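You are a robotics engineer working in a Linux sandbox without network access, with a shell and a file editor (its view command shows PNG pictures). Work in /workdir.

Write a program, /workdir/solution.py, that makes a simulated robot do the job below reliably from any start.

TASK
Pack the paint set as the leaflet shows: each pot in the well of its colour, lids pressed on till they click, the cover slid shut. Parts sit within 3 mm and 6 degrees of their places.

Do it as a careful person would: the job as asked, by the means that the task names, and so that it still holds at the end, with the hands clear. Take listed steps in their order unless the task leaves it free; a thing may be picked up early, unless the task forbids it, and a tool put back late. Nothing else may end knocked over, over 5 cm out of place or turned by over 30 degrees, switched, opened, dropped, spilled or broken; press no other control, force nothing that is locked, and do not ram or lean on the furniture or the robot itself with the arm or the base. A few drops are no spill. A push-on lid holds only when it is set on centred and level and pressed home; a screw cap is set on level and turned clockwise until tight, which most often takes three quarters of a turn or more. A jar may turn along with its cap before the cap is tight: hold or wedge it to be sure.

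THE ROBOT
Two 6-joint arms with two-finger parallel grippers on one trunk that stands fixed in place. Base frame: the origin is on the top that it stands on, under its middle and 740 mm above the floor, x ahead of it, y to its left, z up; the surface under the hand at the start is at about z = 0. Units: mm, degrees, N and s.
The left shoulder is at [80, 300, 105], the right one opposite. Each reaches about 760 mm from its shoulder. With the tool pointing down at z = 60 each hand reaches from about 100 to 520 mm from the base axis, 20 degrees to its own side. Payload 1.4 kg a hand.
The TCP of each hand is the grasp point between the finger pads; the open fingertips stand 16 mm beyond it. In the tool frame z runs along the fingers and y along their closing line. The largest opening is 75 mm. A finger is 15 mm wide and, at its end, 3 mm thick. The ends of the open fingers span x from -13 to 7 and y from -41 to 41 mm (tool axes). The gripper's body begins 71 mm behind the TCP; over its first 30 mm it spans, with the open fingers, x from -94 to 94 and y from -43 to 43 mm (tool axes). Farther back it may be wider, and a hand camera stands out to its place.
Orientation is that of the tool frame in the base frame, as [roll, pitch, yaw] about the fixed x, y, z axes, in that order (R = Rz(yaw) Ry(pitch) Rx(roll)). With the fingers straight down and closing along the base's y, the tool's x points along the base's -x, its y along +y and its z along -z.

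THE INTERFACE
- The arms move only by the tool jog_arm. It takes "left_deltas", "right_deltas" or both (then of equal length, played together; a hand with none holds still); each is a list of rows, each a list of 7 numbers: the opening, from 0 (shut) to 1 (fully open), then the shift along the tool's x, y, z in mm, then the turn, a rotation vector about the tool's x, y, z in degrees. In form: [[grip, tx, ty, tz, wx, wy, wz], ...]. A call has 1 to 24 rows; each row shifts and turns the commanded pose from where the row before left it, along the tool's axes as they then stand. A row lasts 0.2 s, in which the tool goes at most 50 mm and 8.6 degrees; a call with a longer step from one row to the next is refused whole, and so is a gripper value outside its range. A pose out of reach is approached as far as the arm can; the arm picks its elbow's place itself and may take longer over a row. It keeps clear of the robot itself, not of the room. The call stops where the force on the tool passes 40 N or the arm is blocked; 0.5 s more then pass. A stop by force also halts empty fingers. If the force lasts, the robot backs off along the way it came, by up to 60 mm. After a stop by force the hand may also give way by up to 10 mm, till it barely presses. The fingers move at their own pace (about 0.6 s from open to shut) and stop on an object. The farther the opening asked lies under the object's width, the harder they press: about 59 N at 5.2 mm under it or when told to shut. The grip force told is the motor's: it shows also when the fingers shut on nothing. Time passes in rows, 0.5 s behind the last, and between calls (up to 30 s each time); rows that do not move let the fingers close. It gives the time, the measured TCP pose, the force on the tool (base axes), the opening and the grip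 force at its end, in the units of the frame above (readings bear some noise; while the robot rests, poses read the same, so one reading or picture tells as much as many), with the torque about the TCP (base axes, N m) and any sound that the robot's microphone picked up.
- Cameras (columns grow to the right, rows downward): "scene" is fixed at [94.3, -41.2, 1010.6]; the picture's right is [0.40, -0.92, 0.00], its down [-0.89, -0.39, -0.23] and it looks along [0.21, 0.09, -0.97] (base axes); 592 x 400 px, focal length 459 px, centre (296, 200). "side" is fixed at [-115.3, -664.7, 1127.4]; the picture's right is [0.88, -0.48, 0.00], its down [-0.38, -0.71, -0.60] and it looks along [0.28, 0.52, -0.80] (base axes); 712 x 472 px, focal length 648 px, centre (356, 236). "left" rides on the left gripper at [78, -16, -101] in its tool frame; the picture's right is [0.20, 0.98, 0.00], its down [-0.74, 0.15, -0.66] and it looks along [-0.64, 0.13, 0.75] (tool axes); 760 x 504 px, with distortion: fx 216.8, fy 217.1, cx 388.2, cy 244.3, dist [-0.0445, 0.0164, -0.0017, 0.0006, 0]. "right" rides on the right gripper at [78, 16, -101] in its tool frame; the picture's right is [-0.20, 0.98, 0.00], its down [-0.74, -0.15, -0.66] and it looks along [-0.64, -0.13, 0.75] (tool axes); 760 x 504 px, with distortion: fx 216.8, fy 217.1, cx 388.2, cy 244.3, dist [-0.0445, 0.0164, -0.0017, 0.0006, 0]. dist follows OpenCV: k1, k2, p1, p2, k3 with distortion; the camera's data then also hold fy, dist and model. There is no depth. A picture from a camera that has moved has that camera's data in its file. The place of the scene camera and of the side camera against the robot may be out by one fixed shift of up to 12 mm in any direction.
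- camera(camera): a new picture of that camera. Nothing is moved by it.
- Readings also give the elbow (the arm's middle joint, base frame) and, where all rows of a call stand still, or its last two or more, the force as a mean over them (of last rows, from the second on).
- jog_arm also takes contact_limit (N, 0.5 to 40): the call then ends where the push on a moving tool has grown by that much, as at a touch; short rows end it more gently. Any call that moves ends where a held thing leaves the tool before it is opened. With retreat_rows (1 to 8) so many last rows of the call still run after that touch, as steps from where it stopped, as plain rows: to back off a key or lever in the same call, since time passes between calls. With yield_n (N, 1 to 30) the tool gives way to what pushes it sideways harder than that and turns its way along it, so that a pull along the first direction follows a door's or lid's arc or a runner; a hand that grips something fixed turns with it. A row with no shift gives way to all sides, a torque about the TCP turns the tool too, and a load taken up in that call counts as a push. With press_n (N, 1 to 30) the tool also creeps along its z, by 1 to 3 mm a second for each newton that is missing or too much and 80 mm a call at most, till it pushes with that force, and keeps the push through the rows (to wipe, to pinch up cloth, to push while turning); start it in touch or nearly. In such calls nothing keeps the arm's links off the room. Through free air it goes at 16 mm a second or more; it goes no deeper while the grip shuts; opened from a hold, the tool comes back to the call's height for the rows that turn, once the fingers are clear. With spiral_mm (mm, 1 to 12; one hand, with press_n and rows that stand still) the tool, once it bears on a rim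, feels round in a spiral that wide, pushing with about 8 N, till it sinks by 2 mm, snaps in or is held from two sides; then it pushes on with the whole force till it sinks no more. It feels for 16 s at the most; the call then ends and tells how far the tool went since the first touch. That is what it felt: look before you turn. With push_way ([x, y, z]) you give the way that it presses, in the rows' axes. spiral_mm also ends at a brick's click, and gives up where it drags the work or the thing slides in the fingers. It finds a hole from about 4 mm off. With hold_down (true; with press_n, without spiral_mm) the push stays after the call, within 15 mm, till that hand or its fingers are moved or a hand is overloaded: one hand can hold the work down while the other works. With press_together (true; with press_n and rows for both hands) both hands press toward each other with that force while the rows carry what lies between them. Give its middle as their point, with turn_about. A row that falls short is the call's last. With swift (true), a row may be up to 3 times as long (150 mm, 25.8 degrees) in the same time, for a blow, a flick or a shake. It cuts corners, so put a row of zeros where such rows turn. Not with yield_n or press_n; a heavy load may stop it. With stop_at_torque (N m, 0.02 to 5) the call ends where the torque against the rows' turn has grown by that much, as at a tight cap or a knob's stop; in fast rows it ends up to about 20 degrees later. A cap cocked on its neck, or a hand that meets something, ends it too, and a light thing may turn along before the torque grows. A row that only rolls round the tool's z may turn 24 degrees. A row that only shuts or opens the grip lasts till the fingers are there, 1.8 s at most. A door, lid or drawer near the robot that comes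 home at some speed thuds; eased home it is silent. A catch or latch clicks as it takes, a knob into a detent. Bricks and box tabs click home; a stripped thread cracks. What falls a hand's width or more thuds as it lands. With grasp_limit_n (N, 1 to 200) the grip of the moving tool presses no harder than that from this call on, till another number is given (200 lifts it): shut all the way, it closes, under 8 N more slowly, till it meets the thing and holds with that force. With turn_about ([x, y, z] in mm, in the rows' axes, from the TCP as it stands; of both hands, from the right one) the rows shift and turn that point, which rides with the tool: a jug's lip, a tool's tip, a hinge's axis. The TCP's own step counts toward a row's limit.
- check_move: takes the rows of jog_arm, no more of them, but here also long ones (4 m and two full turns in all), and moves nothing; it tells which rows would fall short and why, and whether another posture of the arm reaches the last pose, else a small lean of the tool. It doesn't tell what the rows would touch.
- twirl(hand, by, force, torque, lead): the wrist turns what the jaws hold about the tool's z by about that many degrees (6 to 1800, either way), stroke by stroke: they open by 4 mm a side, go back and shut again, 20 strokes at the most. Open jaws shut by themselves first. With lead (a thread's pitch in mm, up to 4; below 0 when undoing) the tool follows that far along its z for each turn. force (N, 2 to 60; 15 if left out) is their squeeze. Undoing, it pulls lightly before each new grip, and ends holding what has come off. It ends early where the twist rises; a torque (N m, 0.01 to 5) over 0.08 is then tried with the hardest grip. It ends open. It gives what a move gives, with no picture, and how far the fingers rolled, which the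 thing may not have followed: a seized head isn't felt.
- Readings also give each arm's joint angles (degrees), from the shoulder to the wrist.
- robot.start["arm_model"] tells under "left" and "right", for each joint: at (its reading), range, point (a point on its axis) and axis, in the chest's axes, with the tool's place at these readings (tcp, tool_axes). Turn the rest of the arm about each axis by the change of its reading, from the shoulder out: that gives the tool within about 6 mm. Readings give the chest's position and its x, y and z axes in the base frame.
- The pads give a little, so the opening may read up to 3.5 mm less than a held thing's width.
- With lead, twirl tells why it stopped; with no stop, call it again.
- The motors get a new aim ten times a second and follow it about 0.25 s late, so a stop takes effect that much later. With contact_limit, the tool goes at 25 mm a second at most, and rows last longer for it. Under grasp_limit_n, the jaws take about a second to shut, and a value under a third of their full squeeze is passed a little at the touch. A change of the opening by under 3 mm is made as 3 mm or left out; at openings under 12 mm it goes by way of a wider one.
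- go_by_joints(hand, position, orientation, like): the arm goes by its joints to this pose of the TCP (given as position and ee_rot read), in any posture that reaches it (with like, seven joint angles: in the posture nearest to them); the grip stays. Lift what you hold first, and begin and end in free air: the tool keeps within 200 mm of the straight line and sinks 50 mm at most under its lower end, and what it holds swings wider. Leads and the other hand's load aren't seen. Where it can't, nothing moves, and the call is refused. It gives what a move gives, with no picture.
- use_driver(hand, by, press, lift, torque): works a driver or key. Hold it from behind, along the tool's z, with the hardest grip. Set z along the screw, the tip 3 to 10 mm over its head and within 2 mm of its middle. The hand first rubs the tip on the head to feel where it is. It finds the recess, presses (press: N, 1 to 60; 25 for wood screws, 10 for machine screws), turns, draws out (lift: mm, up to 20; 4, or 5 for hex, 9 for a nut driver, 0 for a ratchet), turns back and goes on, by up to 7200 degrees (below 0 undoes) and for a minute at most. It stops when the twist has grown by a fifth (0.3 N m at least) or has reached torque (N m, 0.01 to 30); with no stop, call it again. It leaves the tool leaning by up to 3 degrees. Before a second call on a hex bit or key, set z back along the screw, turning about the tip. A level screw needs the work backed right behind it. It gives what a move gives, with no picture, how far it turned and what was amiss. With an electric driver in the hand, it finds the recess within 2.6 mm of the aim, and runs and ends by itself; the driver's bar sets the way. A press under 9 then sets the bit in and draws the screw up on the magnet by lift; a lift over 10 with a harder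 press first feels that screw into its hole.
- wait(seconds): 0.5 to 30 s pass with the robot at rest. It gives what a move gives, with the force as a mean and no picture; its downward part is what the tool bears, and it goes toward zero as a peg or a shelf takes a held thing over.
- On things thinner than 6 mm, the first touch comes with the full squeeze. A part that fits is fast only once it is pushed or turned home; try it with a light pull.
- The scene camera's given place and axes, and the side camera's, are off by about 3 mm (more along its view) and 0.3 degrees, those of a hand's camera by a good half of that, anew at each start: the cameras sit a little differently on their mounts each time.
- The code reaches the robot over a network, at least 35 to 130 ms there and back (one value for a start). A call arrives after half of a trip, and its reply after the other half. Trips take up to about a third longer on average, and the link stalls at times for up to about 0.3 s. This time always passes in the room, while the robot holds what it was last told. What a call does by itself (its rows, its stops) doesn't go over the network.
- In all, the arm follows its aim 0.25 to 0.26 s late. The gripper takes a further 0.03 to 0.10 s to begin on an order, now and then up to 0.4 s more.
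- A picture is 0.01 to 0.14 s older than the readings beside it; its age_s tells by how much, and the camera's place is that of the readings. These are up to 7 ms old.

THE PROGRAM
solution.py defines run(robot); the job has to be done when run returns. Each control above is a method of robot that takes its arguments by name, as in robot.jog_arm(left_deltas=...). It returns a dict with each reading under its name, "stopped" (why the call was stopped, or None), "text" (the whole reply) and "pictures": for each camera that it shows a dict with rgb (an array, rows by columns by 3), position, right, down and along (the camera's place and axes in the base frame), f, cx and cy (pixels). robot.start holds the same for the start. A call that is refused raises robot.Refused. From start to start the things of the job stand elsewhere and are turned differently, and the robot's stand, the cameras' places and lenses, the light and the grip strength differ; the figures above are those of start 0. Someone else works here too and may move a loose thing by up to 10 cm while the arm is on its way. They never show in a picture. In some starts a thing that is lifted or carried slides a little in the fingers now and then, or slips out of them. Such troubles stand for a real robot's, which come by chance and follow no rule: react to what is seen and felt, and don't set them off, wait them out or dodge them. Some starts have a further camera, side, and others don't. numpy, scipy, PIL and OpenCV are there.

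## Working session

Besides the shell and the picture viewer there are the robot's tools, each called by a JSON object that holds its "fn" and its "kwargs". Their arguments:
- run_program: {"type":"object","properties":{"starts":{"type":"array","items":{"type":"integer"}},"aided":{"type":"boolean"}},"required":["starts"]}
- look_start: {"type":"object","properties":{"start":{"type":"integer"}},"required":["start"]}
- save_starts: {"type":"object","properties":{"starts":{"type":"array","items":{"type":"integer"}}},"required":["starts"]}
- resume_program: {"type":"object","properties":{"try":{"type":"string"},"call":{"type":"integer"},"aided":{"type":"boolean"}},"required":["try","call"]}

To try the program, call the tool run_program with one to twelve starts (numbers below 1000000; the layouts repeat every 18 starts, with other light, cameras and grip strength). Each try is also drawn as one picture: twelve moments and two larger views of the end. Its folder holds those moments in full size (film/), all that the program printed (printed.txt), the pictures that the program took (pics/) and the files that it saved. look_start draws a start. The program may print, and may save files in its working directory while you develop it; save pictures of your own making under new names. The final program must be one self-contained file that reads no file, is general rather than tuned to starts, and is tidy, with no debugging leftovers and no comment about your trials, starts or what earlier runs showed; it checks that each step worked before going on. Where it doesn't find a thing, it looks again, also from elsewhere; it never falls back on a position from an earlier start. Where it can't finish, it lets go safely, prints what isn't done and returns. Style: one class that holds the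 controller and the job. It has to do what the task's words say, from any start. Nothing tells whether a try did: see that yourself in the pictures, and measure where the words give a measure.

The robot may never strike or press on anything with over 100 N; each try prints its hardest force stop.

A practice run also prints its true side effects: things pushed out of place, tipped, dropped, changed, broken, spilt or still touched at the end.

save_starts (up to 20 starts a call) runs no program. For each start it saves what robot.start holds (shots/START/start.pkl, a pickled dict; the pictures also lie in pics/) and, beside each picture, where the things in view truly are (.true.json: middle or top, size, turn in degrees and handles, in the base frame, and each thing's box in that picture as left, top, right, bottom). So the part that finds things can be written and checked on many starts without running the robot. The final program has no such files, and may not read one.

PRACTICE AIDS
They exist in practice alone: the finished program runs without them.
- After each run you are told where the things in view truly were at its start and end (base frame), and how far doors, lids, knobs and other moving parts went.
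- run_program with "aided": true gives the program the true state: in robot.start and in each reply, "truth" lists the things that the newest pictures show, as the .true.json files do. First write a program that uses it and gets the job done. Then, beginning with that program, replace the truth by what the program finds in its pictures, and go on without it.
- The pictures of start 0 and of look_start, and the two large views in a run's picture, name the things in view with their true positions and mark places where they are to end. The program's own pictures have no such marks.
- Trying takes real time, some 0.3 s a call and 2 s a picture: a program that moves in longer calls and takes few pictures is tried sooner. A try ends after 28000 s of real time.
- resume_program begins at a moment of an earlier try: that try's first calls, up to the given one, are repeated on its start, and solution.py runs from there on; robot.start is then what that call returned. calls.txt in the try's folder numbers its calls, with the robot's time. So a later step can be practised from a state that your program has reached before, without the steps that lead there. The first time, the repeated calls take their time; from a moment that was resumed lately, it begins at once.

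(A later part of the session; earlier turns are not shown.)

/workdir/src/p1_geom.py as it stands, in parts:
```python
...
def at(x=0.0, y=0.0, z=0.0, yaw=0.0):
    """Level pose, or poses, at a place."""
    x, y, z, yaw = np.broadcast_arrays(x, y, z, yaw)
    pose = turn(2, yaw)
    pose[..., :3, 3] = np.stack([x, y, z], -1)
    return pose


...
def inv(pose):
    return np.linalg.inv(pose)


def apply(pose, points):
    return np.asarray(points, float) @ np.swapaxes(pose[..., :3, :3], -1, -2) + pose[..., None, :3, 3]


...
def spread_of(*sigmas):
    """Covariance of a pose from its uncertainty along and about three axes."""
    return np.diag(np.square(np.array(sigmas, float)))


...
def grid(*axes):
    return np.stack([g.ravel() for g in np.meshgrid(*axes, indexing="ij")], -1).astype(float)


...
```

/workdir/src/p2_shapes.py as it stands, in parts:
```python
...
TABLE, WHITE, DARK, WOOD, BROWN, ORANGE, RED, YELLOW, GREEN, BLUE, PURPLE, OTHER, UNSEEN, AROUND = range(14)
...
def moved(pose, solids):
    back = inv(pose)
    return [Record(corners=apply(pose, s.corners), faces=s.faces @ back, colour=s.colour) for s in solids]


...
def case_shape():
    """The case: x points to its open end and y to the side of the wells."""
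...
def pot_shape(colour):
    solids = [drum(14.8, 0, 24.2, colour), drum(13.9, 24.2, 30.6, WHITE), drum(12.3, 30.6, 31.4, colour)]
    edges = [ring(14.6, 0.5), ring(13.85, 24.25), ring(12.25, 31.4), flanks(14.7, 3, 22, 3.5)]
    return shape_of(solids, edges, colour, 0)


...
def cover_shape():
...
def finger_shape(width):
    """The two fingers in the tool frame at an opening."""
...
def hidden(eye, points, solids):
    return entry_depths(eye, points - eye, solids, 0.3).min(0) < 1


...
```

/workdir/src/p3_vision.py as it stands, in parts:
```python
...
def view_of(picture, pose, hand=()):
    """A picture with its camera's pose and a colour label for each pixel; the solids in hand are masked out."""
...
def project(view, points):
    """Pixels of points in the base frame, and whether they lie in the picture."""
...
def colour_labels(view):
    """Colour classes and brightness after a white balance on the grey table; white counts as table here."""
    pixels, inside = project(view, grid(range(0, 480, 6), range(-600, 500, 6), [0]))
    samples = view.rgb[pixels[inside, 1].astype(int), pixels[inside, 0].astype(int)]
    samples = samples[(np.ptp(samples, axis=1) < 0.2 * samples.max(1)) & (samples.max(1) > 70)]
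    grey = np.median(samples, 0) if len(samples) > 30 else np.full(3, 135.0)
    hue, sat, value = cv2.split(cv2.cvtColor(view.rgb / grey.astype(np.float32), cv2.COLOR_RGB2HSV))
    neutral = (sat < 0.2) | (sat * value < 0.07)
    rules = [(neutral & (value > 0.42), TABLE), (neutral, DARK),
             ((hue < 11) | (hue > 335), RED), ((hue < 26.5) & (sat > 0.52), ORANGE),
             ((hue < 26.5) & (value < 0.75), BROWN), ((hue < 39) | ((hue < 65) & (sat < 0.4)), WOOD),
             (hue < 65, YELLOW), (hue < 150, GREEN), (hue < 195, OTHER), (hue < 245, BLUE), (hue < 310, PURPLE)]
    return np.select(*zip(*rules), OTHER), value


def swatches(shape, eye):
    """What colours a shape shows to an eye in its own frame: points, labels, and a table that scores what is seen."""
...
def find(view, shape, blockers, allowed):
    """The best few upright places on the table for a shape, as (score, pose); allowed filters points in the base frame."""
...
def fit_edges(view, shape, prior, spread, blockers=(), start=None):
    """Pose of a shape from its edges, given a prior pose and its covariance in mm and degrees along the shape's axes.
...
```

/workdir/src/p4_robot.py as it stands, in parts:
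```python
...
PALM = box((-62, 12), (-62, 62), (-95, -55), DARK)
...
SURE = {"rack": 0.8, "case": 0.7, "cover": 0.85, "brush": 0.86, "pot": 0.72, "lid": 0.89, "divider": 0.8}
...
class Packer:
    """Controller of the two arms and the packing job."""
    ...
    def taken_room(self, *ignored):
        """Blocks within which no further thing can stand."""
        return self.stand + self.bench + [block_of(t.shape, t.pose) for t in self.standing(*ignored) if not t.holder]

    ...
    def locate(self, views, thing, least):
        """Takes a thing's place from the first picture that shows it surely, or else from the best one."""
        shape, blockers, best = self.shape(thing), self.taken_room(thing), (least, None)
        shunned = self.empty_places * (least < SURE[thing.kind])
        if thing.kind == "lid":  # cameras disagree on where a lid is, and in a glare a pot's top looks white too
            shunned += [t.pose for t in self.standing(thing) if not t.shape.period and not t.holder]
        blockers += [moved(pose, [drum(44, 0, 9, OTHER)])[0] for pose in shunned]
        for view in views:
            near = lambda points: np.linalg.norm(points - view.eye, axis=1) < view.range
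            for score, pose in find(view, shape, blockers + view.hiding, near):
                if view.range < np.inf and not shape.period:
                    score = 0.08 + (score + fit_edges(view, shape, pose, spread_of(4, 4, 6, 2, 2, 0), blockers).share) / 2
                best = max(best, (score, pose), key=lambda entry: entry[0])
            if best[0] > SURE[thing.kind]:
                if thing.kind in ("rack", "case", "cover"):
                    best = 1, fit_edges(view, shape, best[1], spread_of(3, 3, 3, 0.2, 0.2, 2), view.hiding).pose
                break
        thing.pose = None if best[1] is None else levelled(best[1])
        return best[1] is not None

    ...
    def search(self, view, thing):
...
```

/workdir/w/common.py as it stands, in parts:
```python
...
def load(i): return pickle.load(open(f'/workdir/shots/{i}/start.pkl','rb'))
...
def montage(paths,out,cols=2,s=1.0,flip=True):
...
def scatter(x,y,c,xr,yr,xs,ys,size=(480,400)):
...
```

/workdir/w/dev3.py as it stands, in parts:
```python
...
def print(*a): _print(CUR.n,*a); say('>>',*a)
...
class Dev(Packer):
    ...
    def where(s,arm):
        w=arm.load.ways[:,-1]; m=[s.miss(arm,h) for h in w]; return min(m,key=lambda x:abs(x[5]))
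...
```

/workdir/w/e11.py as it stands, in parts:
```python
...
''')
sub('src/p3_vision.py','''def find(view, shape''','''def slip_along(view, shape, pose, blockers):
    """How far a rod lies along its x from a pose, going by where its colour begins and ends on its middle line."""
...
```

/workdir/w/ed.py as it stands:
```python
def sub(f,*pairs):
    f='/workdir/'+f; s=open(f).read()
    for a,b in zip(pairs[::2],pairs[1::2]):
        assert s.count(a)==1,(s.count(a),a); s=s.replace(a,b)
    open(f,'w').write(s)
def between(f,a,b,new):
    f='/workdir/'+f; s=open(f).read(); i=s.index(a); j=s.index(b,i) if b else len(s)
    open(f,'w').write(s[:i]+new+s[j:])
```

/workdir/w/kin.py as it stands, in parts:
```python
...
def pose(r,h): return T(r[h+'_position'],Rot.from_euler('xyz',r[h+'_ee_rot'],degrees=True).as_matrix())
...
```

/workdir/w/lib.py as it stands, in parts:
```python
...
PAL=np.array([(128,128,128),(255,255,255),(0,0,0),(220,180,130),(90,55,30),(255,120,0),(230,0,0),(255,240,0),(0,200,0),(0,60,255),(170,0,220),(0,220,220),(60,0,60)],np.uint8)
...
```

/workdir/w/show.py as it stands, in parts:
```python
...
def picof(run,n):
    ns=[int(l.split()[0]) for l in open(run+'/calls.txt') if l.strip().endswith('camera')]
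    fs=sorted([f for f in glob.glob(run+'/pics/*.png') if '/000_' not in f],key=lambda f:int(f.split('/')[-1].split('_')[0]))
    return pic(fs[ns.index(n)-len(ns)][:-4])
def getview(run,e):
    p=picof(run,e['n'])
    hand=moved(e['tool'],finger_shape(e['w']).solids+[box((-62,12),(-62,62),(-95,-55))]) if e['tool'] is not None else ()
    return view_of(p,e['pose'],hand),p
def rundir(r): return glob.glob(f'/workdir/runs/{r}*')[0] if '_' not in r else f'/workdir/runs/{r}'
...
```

```bash
cd /workdir/w; cat > y2.py <<'E'
from show import *
exec(open('/workdir/src/p4_robot.py').read())
import zlib,re
rows=[]
def hsv(view):
    pixels, inside = project(view, grid(range(0, 480, 6), range(-600, 500, 6), [0]))
    samples = view.rgb[pixels[inside, 1].astype(int), pixels[inside, 0].astype(int)]
    samples = samples[(np.ptp(samples, axis=1) < 0.2 * samples.max(1)) & (samples.max(1) > 70)]
    grey = np.median(samples, 0) if len(samples) > 30 else np.full(3, 135.0)
    return np.dstack([cv2.cvtColor(view.rgb / grey.astype(np.float32), cv2.COLOR_RGB2HSV),view.rgb])
def take(v,H,shape,pose,blockers,lab,tag):
    pts,labels,_=swatches(shape,apply(inv(pose),[v.eye])[0]); pts=apply(pose,pts[labels==lab])
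    pts=pts[~hidden(v.eye,pts,blockers)]
    px,ins=project(v,pts); px=(px[ins]+.5).astype(int); px=px[v.labels[px[:,1],px[:,0]]!=UNSEEN]
    if len(px): rows.append((tag,lab,H[px[:,1],px[:,0]]))
rng=np.random.default_rng(0)
for run in sorted(glob.glob('/workdir/runs/03[4-9]_*')+glob.glob('/workdir/runs/04*')):
    try: D=pickle.load(open(run+'/log.pkl','rb'))
    except Exception as e: continue
    if not D['states']: continue
    try:
        st=pickle.loads(zlib.decompress(D['states'][min(D['states'])]))
        e=D['views'][0]; p=picof(run,e['n'])
    except Exception as e: print(run,e); continue
    if 'dist' in p: continue
    v=view_of(p,st['scene_shift']@e['pose']); H=hsv(v); hid=moved(st['scene_shift'],e['hiding']); S=run.split('_')[-1]
    for t in st['parts']:
        if t.name=='yellow pot' and t.pose is not None: take(v,H,pot_shape(YELLOW),t.pose,hid,YELLOW,('scene',S))
        if t.name=='green pot' and t.pose is not None: take(v,H,pot_shape(GREEN),t.pose,hid,GREEN,('scene',S))
        if t.name=='cover' and t.pose is not None: take(v,H,cover_shape(),t.pose,hid,WOOD,('scene',S))
    if S=='start137': take(v,H,pot_shape(YELLOW),st['scene_shift']@at(429,-27),hid,YELLOW,('scene',S))
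    take(v,H,case_shape(),st['case'].pose,hid,WOOD,('scene',S))
    L=[l for l in D['log'] if l['tool'] is not None and l['fit'].share>0.85 and l['fit'].count>50]
    for lab in (WOOD,YELLOW):
        E={l['n']:l for l in L if l['shape'].colour==lab}; ns=list(E); rng.shuffle(ns)
        for n in ns[:4]:
            l=E[n]; v,p=getview(run,l); take(v,hsv(v),l['shape'],l['fit'].pose,l['blockers'],lab,('hand',S))
pickle.dump(rows,open('y2.pkl','wb')); print(len(rows))
E
time python y2.py; cat > y3.py <<'E'
from lib import *
rows=pickle.load(open('y2.pkl','rb')); ims=[]
for cam in ('scene','hand'):
  for clip in (0,1):
    A=np.vstack([np.column_stack([a,np.full(len(a),lab)]) for tag,lab,a in rows if tag[0]==cam]); A=A[(A[:,3]>238)==clip]
    np.random.shuffle(A); A=A[:40000]
    ims.append(scatter(A[:,0],A[:,1],np.where(A[:,6:]==WOOD,(255,80,80),np.where(A[:,6:]==YELLOW,(255,255,0),(0,255,0))),(10,130),(0,1),5,.1,(800,420)))
montage(ims,'m.png',2,1,False)
E
python y3.py
```

```text
638
real	0m29.996s
user	0m26.230s
sys	0m1.754s
```

View /workdir/w/m.png

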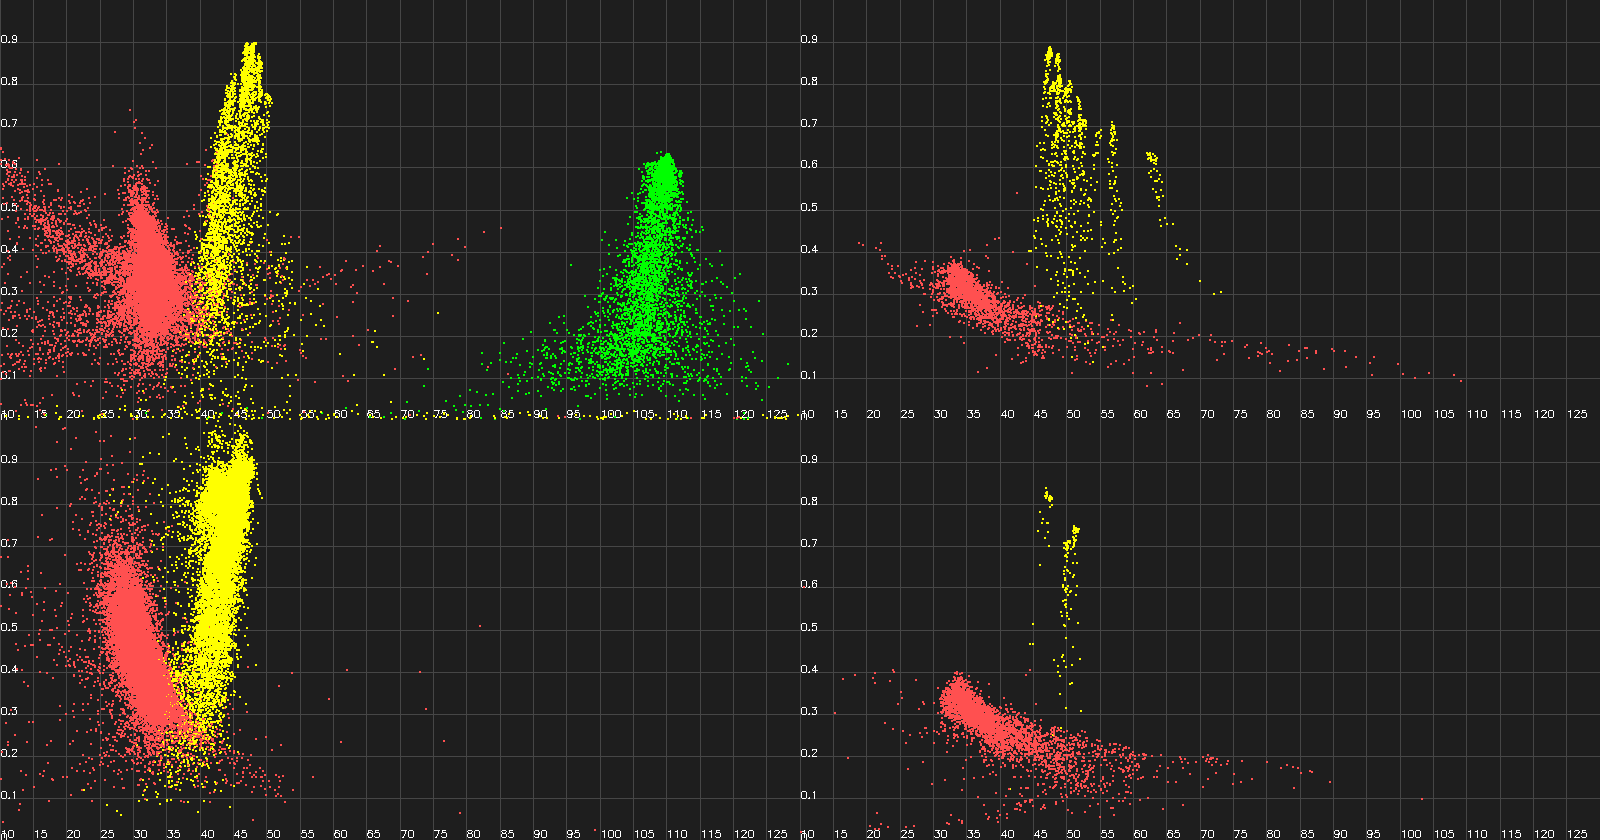

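```bash
cd /workdir/w; cat > e20.py <<'E'
from ed import *
sub('src/p3_vision.py','''    neutral = (sat < 0.2) | (sat * value < 0.07)
''','''    neutral = (sat < 0.2) | (sat * value < 0.07)
    bleached = (view.rgb[..., 0] > 238) & (sat < 0.31) & (hue < 100)  # overexposed wood turns yellowish
''','''((hue < 39) | ((hue < 65) & (sat < 0.4)), WOOD),
             (hue < 65, YELLOW),''','''((hue < 42 - 8 * sat) | bleached, WOOD),
             (hue < 80, YELLOW),''')
E
python e20.py; grep -n "bleached" -A4 ../src/p3_vision.py | head -12; cat > y4.py <<'E'
from show import *
exec(open('/workdir/src/p4_robot.py').read())
run=rundir('041_start137'); D=pickle.load(open(run+'/log.pkl','rb'))
import zlib
st=pickle.loads(zlib.decompress(D['states'][221]))
s=Packer.__new__(Packer); s.__dict__.update(st)
pot=s.parts[5]; print(pot.name)
shape=pot.shape; blockers=s.taken_room(pot)
ims=[]
for e in [e for e in D['views'] if e['n']<67 or 221<e['n']<290]:
    p=picof(run,e['n']); 
    hand=moved(e['tool'],finger_shape(e['w']).solids+[PALM]) if e.get('tool') is not None else ()
    v=view_of(p,e['pose'],hand)
    T=np.array([[429,-27,25.]])
    px,ins=project(v,T); 
    if not ins[0]: continue
    R=find(v,shape,blockers+e['hiding'],lambda q:np.linalg.norm(q-v.eye,axis=1)<(420 if len(hand) else 1e9))
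    print(e['n'],'hand' if len(hand) else 'scene',px.round(),'d %.0f'%np.linalg.norm(T-v.eye),[(round(float(s_),2),round(float(fit_edges(v,shape,p_,spread_of(4,4,6,2,2,0),blockers).share),2),p_[:2,3].round()) for s_,p_ in R[:2]])
    if len(hand) and e['n']>221:
        c=px[0].astype(int); x0,y0=np.clip(c-50,0,v.size-100)
        a=np.asarray(p['rgb'])[y0:y0+100,x0:x0+100]; b=PAL[v.labels[y0:y0+100,x0:x0+100]]
        ims.append(cv2.resize(np.vstack([a,b]).astype(np.uint8),None,fx=2,fy=2,interpolation=cv2.INTER_NEAREST))
montage(ims,'m.png',8,1,False)
E
python y4.py
```

```text
55:    bleached = (view.rgb[..., 0] > 238) & (sat < 0.31) & (hue < 100)  # overexposed wood turns yellowish
56-    rules = [(neutral & (value > 0.42), TABLE), (neutral, DARK),
57-             ((hue < 11) | (hue > 335), RED), ((hue < 26.5) & (sat > 0.52), ORANGE),
58:             ((hue < 26.5) & (value < 0.75), BROWN), ((hue < 42 - 8 * sat) | bleached, WOOD),
59-             (hue < 80, YELLOW), (hue < 150, GREEN), (hue < 195, OTHER), (hue < 245, BLUE), (hue < 310, PURPLE)]
60-    return np.select(*zip(*rules), OTHER), value
61-
62-
yellow pot
7 scene [[377. 319.]] d 1015 [(0.84, 0.79, array([427., -31.])), (0.56, 0.36, array([ 245., -655.]))]
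12 scene [[377. 319.]] d 1015 [(0.84, 0.77, array([427., -31.])), (0.57, 0.38, array([ 245., -654.]))]
13 hand [[ 5. 89.]] d 499 [(0.37, 0.12, array([345., 149.]))]
14 hand [[689. 104.]] d 468 [(0.48, 0.32, array([ 202., -623.]))]
17 scene [[377. 319.]] d 1015 [(0.86, 0.77, array([428., -31.])), (0.47, 0.37, array([384., -95.]))]
18 hand [[394. 316.]] d 569 []
19 hand [[374. 303.]] d 531 []
24 scene [[377. 319.]] d 1015 [(0.83, 0.82, array([428., -31.])), (0.57, 0.35, array([ 248., -657.]))]
31 scene [[377. 319.]] d 1015 [(0.85, 0.8, array([428., -31.])), (0.56, 0.36, array([ 245., -657.]))]
33 hand [[275. 239.]] d 473 []
38 scene [[377. 319.]] d 1015 [(0.83, 0.79, array([427., -31.])), (0.55, 0.41, array([ 242., -654.]))]
39 hand [[478. 249.]] d 494 []
43 scene [[377. 319.]] d 1015 [(0.85, 0.75, array([427., -31.])), (0.57, 0.36, array([ 249., -652.]))]
44 hand [[ 58. 399.]] d 707 []
45 hand [[671. 384.]] d 673 [(0.57, 0.33, array([ 185., -647.])), (0.51, 0.46, array([ 171., -635.]))]
50 scene [[377. 319.]] d 1015 [(0.85, 0.76, array([428., -31.])), (0.54, 0.49, array([ 373., -225.]))]
57 scene [[377. 319.]] d 1015 [(0.87, 0.81, array([428., -31.])), (0.57, 0.39, array([ 246., -652.]))]
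64 scene [[377. 319.]] d 1015 [(0.87, 0.74, array([428., -31.])), (0.87, 0.76, array([428., -31.]))]
65 hand [[319. 239.]] d 476 []
66 hand [[434. 231.]] d 450 []
228 scene [[375. 321.]] d 1014 [(0.84, 0.82, array([424., -26.])), (0.55, 0.38, array([ 240., -649.]))]
233 scene [[375. 321.]] d 1014 [(0.86, 0.81, array([425., -26.])), (0.56, 0.37, array([ 244., -649.]))]
235 hand [[684. 116.]] d 466 [(0.47, 0.34, array([ 208., -622.]))]
238 scene [[375. 321.]] d 1014 [(0.87, 0.74, array([425., -26.])), (0.55, 0.44, array([ 242., -652.]))]
239 hand [[394. 316.]] d 570 [(0.5, 0.21, array([273., 151.]))]
240 hand [[374. 303.]] d 533 []
245 scene [[375. 321.]] d 1014 [(0.84, 0.84, array([425., -26.])), (0.56, 0.38, array([ 242., -649.]))]
252 scene [[375. 321.]] d 1014 [(0.84, 0.8, array([424., -26.])), (0.56, 0.39, array([ 243., -650.]))]
254 hand [[271. 237.]] d 474 []
259 scene [[375. 321.]] d 1014 [(0.84, 0.76, array([424., -26.])), (0.54, 0.37, array([ 240., -651.]))]
260 hand [[478. 248.]] d 494 []
265 scene [[375. 321.]] d 1014 [(0.86, 0.74, array([424., -26.])), (0.51, 0.35, array([ 242., -646.]))]
266 hand [[ 64. 394.]] d 709 []
267 hand [[669. 384.]] d 672 [(0.5, 0.46, array([ 180., -656.])), (0.39, 0.35, array([ 107., -634.]))]
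274 scene [[375. 321.]] d 1014 [(0.85, 0.78, array([424., -26.])), (0.59, 0.34, array([ 244., -650.]))]
282 scene [[375. 321.]] d 1014 [(0.86, 0.79, array([425., -26.])), (0.55, 0.35, array([ 240., -656.]))]
289 scene [[375. 321.]] d 1014 [(0.85, 0.78, array([425., -26.])), (0.56, 0.4, array([ 242., -648.]))]
```

View /workdir/w/m.png

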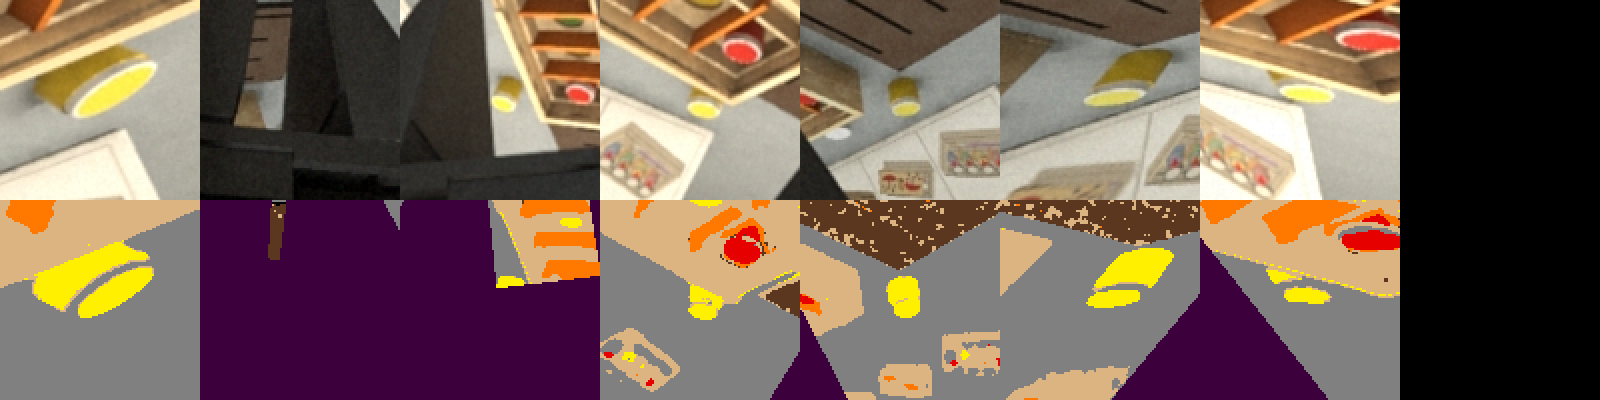

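```bash
cd /workdir/w; cat > y5.py <<'E'
from show import *
exec(open('/workdir/src/p4_robot.py').read())
import zlib
# hand views alone, at a longer range: what is found, and how far from where the fixed camera has it
for name in sys.argv[2:]:
    run=rundir(name); D=pickle.load(open(run+'/log.pkl','rb'))
    n0=min(D['states']); st=pickle.loads(zlib.decompress(D['states'][n0]))
    s=Packer.__new__(Packer); s.__dict__.update(st)
    V=[]
    last=max(e['n'] for e in D['views'] if e['n']<n0-10 and e.get('tool') is None)
    for e in [e for e in D['views'] if e['n']<=last+2 and e.get('tool') is not None]:
        v=view_of(picof(run,e['n']),e['pose'],moved(e['tool'],finger_shape(e['w']).solids+[PALM])); v.hiding=[]; V.append(v)
    print(name,len(V))
    for t in s.parts[4:]:
        p=t.pose; out=[]
        for r in eval(sys.argv[1]):
            for v in V: v.range=r
            s.locate(V,t,0.62); out.append(None if t.pose is None else t.pose[:2,3].round())
            t.pose=p
        print('  ',t.name,None if p is None else p[:2,3].round(),out)
E
time python y5.py "(420,560,700)" 041_start137
```

```text
041_start137 20
   red pot [ 192. -344.] [array([ 188., -344.]), array([ 188., -344.]), array([ 188., -344.])]
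   yellow pot None [None, array([457., -39.]), array([457., -39.])]
   green pot [ 398. -221.] [array([ 403., -226.]), array([ 403., -226.]), array([ 403., -226.])]
   blue pot [ 306. -466.] [array([  -6., -634.]), array([  -6., -634.]), array([  -6., -634.])]
   brush [ 309. -286.] [array([ 291., -289.]), array([ 291., -289.]), array([ 291., -289.])]
   lid of the red pot [ 435. -140.] [array([ 425., -153.]), array([ 420., -157.]), array([ 420., -157.])]
   lid of the yellow pot [ 422. -442.] [array([ 409., -435.]), array([ 409., -435.]), array([ 409., -435.])]
   lid of the green pot [ 122. -190.] [array([ 121., -196.]), array([ 121., -196.]), array([ 121., -196.])]
   lid of the blue pot [115.  -2.] [array([129., -19.]), array([129., -19.]), array([129., -19.])]
   cover [ 146. -465.] [array([ 156., -442.]), array([ 156., -442.]), array([ 156., -442.])]
real	1m11.420s
user	1m9.728s
sys	0m0.300s
```

```bash
cd /workdir/w; cat > e21.py <<'E'
from ed import *
sub('src/p4_robot.py','''        shunned = self.empty_places * (least < SURE[thing.kind])
''','''        last_resort = least < SURE[thing.kind]
        shunned = self.empty_places * last_resort
''','''axis=1) < view.range
''','''axis=1) < view.range + 140 * last_resort
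''')
E
python e21.py; cat > dv2.py <<'E'
import glob,re,sys,numpy as np
rows=[]
for f in sorted(sum([glob.glob(f'/workdir/runs/{a}*/dev.txt') for a in sys.argv[1:]],[])):
    kind=None; seq=[]
    for l in open(f):
        if ' == ' in l:
            name=l.split(' == ')[1]; kind='L' if name.startswith('long') else 'S' if name.startswith('short') else None; seq=[]; rows.append((f.split('/')[-2],kind,seq,re.search(r'hold (\d+)',l)))
        elif kind:
            m=re.search(r'(push|wiggle|watch)[^\[]*\[([^\]]*)\](?: F \[([^\]]*)\])?',l)
            if m: seq.append((m[1],[float(x) for x in m[2].split()],float(m[3].split(',')[2]) if m[3] else None,'(3, 3' in l))
for K in 'L':
    for run,kind,seq,h in rows:
        if kind!=K: continue
        out=[]
        for a,b,c in zip(seq,seq[1:],seq[2:]):
            if b[0]=='watch' and 9<b[1][2]<22 and a[0]!='watch' and not a[3]:
                y,yaw=b[1][1],b[1][5]; out.append('%s%.1f(%.1f,%.1f|%.0f)'%(a[0][0],b[1][2],y-1.53*yaw,y+1.53*yaw,a[2]))
                if c[0]=='push' and c[1][2]<b[1][2]: out.append('=> %.1f F%.0f'%(c[1][2],c[2])+' ***'*(c[1][2]>3))
        print(run[-8:],' '.join(out))
E
python dv2.py 034 035 036 037 038 039 040 041
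```

```text
start102 p18.0(0.0,-0.6|4) w13.0(0.7,0.3|-1) => -1.7 F5
start103 p19.3(1.4,1.8|6) w18.0(-0.0,0.6|3) w18.0(0.3,-1.5|2) w14.8(0.3,-0.1|1) => -0.8 F4
start104 p19.2(1.9,1.3|8) w15.7(-0.2,0.8|-1) => -0.4 F8
start107 p17.9(0.2,0.6|5) w13.0(0.2,-0.2|0) => -1.4 F7
_start90 p17.6(0.1,-0.5|4) w14.1(0.1,0.5|-0) => -2.1 F7
_start91 p19.1(1.9,2.3|6) w14.2(-0.7,0.9|1) => -1.0 F3
_start92 
_start92 p19.2(-0.0,1.2|6) w11.7(0.1,0.5|0) => -1.4 F3
_start93 p17.7(0.3,0.9|8) w12.4(-0.3,0.3|1) => -0.7 F6
start100 
start100 p16.8(-1.0,-1.6|6) => 15.9 F11 *** p9.6(0.2,0.6|2) => -3.2 F4
start101 
start101 p18.3(-1.3,-1.3|6) w18.8(-0.7,-0.1|-2) w18.3(1.0,-0.2|1) w18.1(4.4,-0.4|2) p17.3(-0.1,0.3|4) w12.5(0.1,-0.5|-2) => -0.7 F6
start105 p19.2(0.4,1.0|5) w18.5(0.1,0.7|2) w13.3(0.2,0.2|0) => -1.0 F4
start106 
start106 p15.1(0.3,-0.1|2) => -0.8 F6
start108 p16.1(-0.3,0.1|4) => 14.5 F16 ***
start125 p20.1(-0.3,0.7|6) w13.4(-0.1,-0.1|-1) => 0.8 F8
_start94 p19.3(1.2,2.2|6) w12.2(-0.1,-0.1|1) => -1.8 F4
_start95 p18.2(-0.5,-1.1|4) w13.5(-0.1,0.5|-0) => -1.0 F4
_start96 p19.1(2.0,1.4|11) w19.1(1.8,0.8|6) w19.1(1.2,1.8|4) w19.1(2.3,2.3|4) p18.9(1.9,1.9|9) w18.9(1.9,1.5|4) w18.8(1.7,1.3|5) w18.8(3.1,1.5|4) p18.8(2.6,2.6|8) w18.8(2.2,2.6|5) w18.9(2.0,2.4|5) w18.9(2.4,2.0|5) p18.8(2.3,1.3|8) w18.8(2.2,1.2|5) w18.8(1.7,1.1|5) w18.8(1.5,0.9|5)
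_start96 p19.3(-1.0,-1.4|9) w19.2(-0.2,-1.2|6) w12.5(0.1,0.7|-2) => -0.1 F7
_start97 p17.4(-0.3,-1.3|7) w16.4(0.0,-1.2|2) => -1.7 F9
_start98 
_start98 p18.3(-0.9,-0.9|8) w13.0(0.2,-0.2|-3) => -1.2 F7
_start99 
_start99 p18.3(-0.2,-1.4|6) w13.4(-0.2,0.2|-1) => -1.2 F3
start109 p19.0(2.4,2.0|8) w18.4(-0.8,-0.4|1) w16.0(-0.8,0.2|1) => -1.2 F3
start110 
start110 p18.8(-1.9,-0.7|3) w12.9(-0.2,0.2|-3) => -0.6 F4
start111 p18.0(-0.4,-1.4|5) w17.7(0.4,2.0|-0) w11.4(0.3,0.3|-2) => -1.0 F6
start112 p18.8(0.5,1.5|10) w18.4(0.2,0.8|1) w9.6(0.4,0.4|0) => -1.5 F4
start113 p19.0(-1.5,-1.9|3) w19.0(1.3,1.7|-0) w19.0(2.9,3.3|2) w19.3(4.3,5.3|-0) p19.1(1.1,1.1|5) w18.1(0.1,1.3|1) w17.8(0.4,1.4|-0) w14.0(0.0,0.0|-2) => -0.7 F5
start114 p19.4(-1.9,-2.9|8) w19.5(-1.4,-2.6|4) w19.5(-1.6,-2.2|4) w19.4(-1.3,-1.7|6) p13.0(0.1,-0.3|1) => -0.3 F8
start115 p12.7(-0.2,-0.2|2) => -1.8 F6
start116 
start116 p13.5(0.0,0.0|0) => -1.1 F4
start117 
start117 p17.7(0.1,-0.5|5) w13.0(0.0,-0.0|-0) => -1.1 F3
start118 
start118 p18.5(-0.9,-1.3|6) w12.5(0.2,0.2|0) => -1.1 F5
start119 
start119 p13.3(-0.4,-0.8|2) => 0.5 F5
start124 
start124 p12.9(-0.2,-0.2|1) => -0.9 F6
start120 p18.2(-0.4,-2.0|6) w13.2(0.4,0.4|-0) => -1.2 F5
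start121 p19.9(0.8,0.8|5) w19.0(0.4,0.8|4) w13.2(0.5,-0.5|1) => -0.3 F4
start122 p19.5(1.2,0.8|9) w14.6(-0.5,1.1|1) => -0.1 F10
start123 p14.3(-0.3,0.3|2) => -0.1 F5
start126 p18.7(-0.7,-0.7|6) w14.0(0.1,0.5|-1) => -1.9 F5
start127 
start127 p18.2(0.6,0.6|6) w9.1(0.4,-0.2|0) => -0.1 F4
start128 
start128 p15.2(-0.1,-0.5|2) => -0.3 F6
start129 p18.7(-0.3,-0.7|6) w17.1(0.0,-0.6|1) w14.1(0.2,-0.2|-1) => -0.9 F7
start130 p17.6(-0.4,0.8|8) w10.2(0.4,0.4|-2) => -1.7 F6
start131 p17.9(-0.2,-1.2|5) w13.4(-0.1,0.3|-0) => -1.3 F6
start132 p19.4(3.2,2.2|7) w19.2(2.9,1.9|6) w19.3(2.6,2.0|5) w19.3(2.5,2.5|6) p12.0(0.2,-0.2|1) => -0.5 F8
start133 p12.5(-0.4,-0.8|2) => -1.7 F6
start134 
start134 p13.7(0.2,-0.2|2) => -1.2 F6
start135 
start135 p17.4(1.0,0.0|5) w12.4(-0.3,0.3|1) => -2.0 F4
start136 
start136 p18.5(-1.4,-1.0|5) w13.0(0.3,0.3|-1) => -0.8 F4
start137 
start137 p17.8(-0.1,-0.7|6) w12.3(0.5,0.5|0) => -1.3 F4
start138 p18.5(-0.8,-1.8|7) w13.7(0.6,-0.0|-2) => -1.4 F4
start139 p18.4(0.3,0.9|7) w12.8(0.4,0.0|0) => -1.1 F4
start140 p18.3(0.4,0.4|8) w17.0(-0.2,0.4|4) w15.9(0.0,2.2|2) => 12.4 F19 ***
start140 
start140 
start141 p18.9(1.0,2.0|6) w17.8(0.0,1.0|2) w13.2(0.4,-0.2|-1) => -1.0 F4
start142 
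start142 p14.0(-0.0,-0.4|4) => -0.7 F4
start143 p19.6(1.5,1.5|9) w13.7(0.5,0.1|0) => -0.1 F7
start144 p14.5(-0.2,0.2|1) => -1.2 F6
start146 
start146 p16.0(0.3,-0.1|2) => 0.5 F5
```

```bash
cd /workdir/w; grep -n "def gap" -A4 ../src/p1_geom.py; cat > dv3.py <<'E'
exec(open('dv2.py').read().split("for K in")[0])
for K,half in (('L',1.53),('S',1.0)):
    A=[]
    for run,kind,seq,h in rows:
        if kind!=K: continue
        for a,b,c in zip(seq,seq[1:],seq[2:]):
            if b[0]=='watch' and 5<b[1][2]<22 and a[0]!='watch' and not a[3] and c[0]=='push' and c[1][2]<b[1][2]:
                m=b[1]; A.append((m[2]+half*abs(m[4]),abs(m[1])+half*abs(m[5]),c[1][2],a[0]=='push',a[2]))
    A=np.array(A); ok=A[:,2]<3
    print(K,len(A),(~ok).sum(),'higher end',np.percentile(A[ok,0],[10,50,75,90,95,100]).round(1),'aside',np.percentile(A[ok,1],[50,90,95,99,100]).round(1))
    print('  after wiggle',np.percentile(A[ok&(A[:,3]==0),0],[10,50,75,90,95,100]).round(1),'blocked',A[~ok].round(1))
E
python dv3.py 03 04; cd ..; for s in 138:325 141:350; do r=runs/041_start${s%:*}; echo == $r; sed -n '/# mark cover/,$p' $r/dev.txt | cut -c1-200 | head -42; done
```

```text
71:def gap(a, b):
72-    """Horizontal distance between poses."""
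73-    return np.linalg.norm(a[..., :2, 3] - b[..., :2, 3], axis=-1)
74-
75-
L 63 3 higher end [12.1 13.5 14.2 15.4 16.2 16.7] aside [0.4 0.8 0.9 1.2 1.2]
  after wiggle [12.1 13.3 14.  14.9 16.1 16.7] blocked [[17.   1.6 15.9  1.   6.3]
 [16.4  0.3 14.5  1.   4.3]
 [16.2  2.2 12.4  0.   2.5]]
S 183 0 higher end [11.1 13.5 14.2 14.9 15.6 16.5] aside [0.3 0.5 0.6 0.7 0.8]
  after wiggle [11.1 13.1 13.9 14.6 14.9 16.5] blocked []
== runs/041_start138
318 # mark cover
318 == cover right lean 24 hold 0 val 0.84 from [ 336 -265    0   69] goal None case [298  78  -1 -85]
320   spot cover OK 302 0.95 [ 2.1 -1.5 -0.1  0.2 -0.6 -0.6] z -0.1
322   spot cover OK 281 0.96 [-0.8 -0.3 -0.7 -0.1 -0.1  0.2] z -0.8
325   !! jog_arm stopped in row 7 (right hand): the held thing left the tool; the commanded pose is now the measured one None ['stopped in row 7 (right hand): the held thing left the tool; the command
325 >> cover: the right arm stopped short (stopped in row 7 (right hand): the held thing left the tool; the commanded pose is now the measured one)
331   locate case 1 0.7 [299  77   0 -84]
331   locate cover 1 0.85 [ 313 -254    0   68]
331 == cover right lean 38 hold 0 val 0.65 from [ 313 -254    0   68] goal None case [299  77   0 -84]
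334   spot cover OK 302 0.94 [ 0.6 -1.2  0.5  0.4 -0.4 -0.3] z 0.5
336   spot cover OK 284 0.9 [ 0.6 -0.3 -1.1 -0.2 -0.1 -0.2] z -0.6
339   !! jog_arm stopped in row 7 (right hand): the held thing left the tool; the commanded pose is now the measured one None ['stopped in row 7 (right hand): the held thing left the tool; the command
339 >> cover: the right arm stopped short (stopped in row 7 (right hand): the held thing left the tool; the commanded pose is now the measured one)
345   locate case 1 0.7 [299  78   0 -84]
345   locate cover 1 0.85 [ 276 -240    0   68]
345 == cover right lean 18 hold 0 val 0.52 from [ 276 -240    0   68] goal None case [299  78   0 -84]
348   spot cover OK 290 0.96 [ 0.3 -1.   0.4  0.4 -0.5 -0.1] z 0.4
350   spot cover OK 279 0.96 [ 0.5  0.1 -0.6 -0.1 -0.1 -0.2] z -0.2
354   load 246 0.96 [-0.1 -0.5  0.3  0.1  0.1  0.2] k0 [0. 1. 0.] w 13.3
356   watch [169.8   1.3  21.   -0.4  -0.1  -0. ] case 638 0.78 2.4 | load 247 0.94 [ 0.2 -0.1 -0.  -0.1  0.2  0.1] k0 [0. 0. 0.] w 13.3 trim [1.4 0.2 2. ]
358   watch [166.9  -3.8  13.6  -5.1   0.5   0.2] case 686 0.8 2.2 | load 246 0.96 [ 0.2 -0.1  0.  -0.1  0.2  0.1] k0 [0. 0. 0.] w 13.3 trim [1.  0.1 2.2]
359   push [167.6   0.9   1.7  -0.5  -0.7   0.1] F [-3.4, -4.2, 0.2]
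360   watch [168.6   1.4   1.7  -0.6  -0.5  -0.1] case 622 0.77 1.4 | load 240 0.98 [ 0.2 -0.1 -0.  -0.1  0.1  0. ] k0 [ 0. -0. -0.] w 13.3 trim [1.  0.1 2.2]
361   push [118.7   0.6   0.6  -0.2  -0.2  -0.1] F [-2.6, -3.5, -1.6]
362   watch cover [118.6   0.3   0.3  -0.1  -0.1  -0.2] True | load 195 0.98 [-0.1 -0.1 -0.1 -0.1  0.2 -0.1] k0 [0. 0. 0.] w 13.3
365   push [122.4   0.9   1.7  -0.   -0.    0. ] F [0.5, -0.3, -2.2]
366   push [50.8  0.   2.2 -0.2 -0.3 -0.1] F [-2.0, -4.9, -1.0]
367   watch cover [49.9 -0.7  0.6 -0.2 -0.1 -0.2] True | load 153 0.9 [-0.8 -0.3 -1.9  0.1  0.3 -0.1] k0 [0. 5. 5.] w 21.2
368   push [-0.7 -1.4  1.7 -0.6 -0.9 -0.2] F [-3.2, -8.6, -2.3]
369   watch cover [-0.   0.2  0.2 -0.3 -0.   0. ] True | load 81 0.87 [-0.9  1.1 -3.3  0.5  0.8 -0. ] k0 [ 0. 20. 19.] w 21.2
375 >> The paint set is packed.
375 >> real 832
== runs/041_start141
341 # mark cover
341 == cover right lean 18 hold 1 val 0.73 from [ 380 -297    0   -4] goal None case [371  63   1 180]
343   spot cover OK 292 0.97 [-6.2 -0.7 -0.2 -0.7 -0.3 -0.5] z -0.2
345   spot cover OK 278 0.96 [-0.   0.6  0.  -0.   0.1  0.1] z -0.2
349   load 246 0.97 [ 0.   1.3 -0.1 -0.1 -0.2  0.1] k0 [0. 2. 2.] w 13.1
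350   !! jog_arm stopped in row 12 (right hand): the held thing left the tool; the commanded pose is now the measured one None ['stopped in row 12 (right hand): the held thing left the tool; the comma
350 >> cover: the right arm stopped short (stopped in row 12 (right hand): the held thing left the tool; the commanded pose is now the measured one)
356   locate case 1 0.7 [ 371   63    0 -179]
356   locate cover 1 0.85 [ 380 -229    0   23]
356 == cover right lean 30 hold 1 val 0.67 from [ 380 -229    0   23] goal None case [ 371   63    0 -179]
359   spot cover OK 302 0.96 [-3.7  3.8  0.1 -0.5  0.  -0.3] z 0.1
361   spot cover OK 283 0.93 [-0.7 -1.4 -0.2 -0.   0.1 -0.3] z -0.1
365   load 250 0.97 [ 0.2  0.4  0.3 -0.  -0.1 -0.2] k0 [0. 0. 0.] w 13.1
368   watch [167.8   4.1  20.2   1.2  -0.3   0.5] case 704 0.8 1.5 | load 250 0.95 [-0.1  0.1  0.1 -0.1 -0.1  0.1] k0 [0. 0. 0.] w 13.1 trim [0.5 1.8 2.6]
370   watch [169.2  -3.7  12.4  -4.3   0.6   0.2] case 654 0.78 3.1 | load 249 0.97 [-0.1  0.1  0.1 -0.  -0.1  0.1] k0 [0. 0. 0.] w 13.1 trim [0.5 2.2 3. ]
371   push [167.3   0.6   1.2   0.4  -0.9  -0.1] F [-3.1, -6.8, -3.2]
372   watch [167.4   0.5   1.9   0.3  -0.7  -0.1] case 797 0.77 0.4 | load 243 0.95 [-0.2  0.1  0.1  0.  -0.   0.1] k0 [ 0.  0. -0.] w 13.1 trim [0.5 2.2 3. ]
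373   push [120.5  -0.2   0.8   0.3  -0.7   0.2] F [-4.3, -5.0, -1.6]
374   watch cover [120.8   0.2   1.6   0.1  -0.5   0.1] True | load 202 0.95 [-0.2  0.   0.1 -0.   0.2  0.1] k0 [0. 0. 0.] w 13.1
377   push [126.3  -0.1   0.8   0.3  -0.2  -0.1] F [2.5, 1.4, 0.6]
378   push [51.9 -1.2  2.1  0.2 -0.5  0.3] F [-6.6, -6.2, -1.8]
379   watch cover [51.1  0.6  0.8  0.2 -0.   0.1] True | load 166 0.93 [-1.4  2.  -2.1  0.1  0.4  0. ] SLIDk2 [ 0. 46. 47.] w 21.2
380   push [ 0.9 -1.2  1.4  0.6 -1.4  0.3] F [-6.2, -3.8, -1.9]
381   watch cover [ 0.2  0.6  0.3  0.4 -0.5  0.2] True | load 82 0.9 [-1.9  3.8 -4.1  0.   1.2  0. ] SLIDk2 [52. 77. 76.] w 21.2
387 >> The paint set is packed.
387 >> real 950
```

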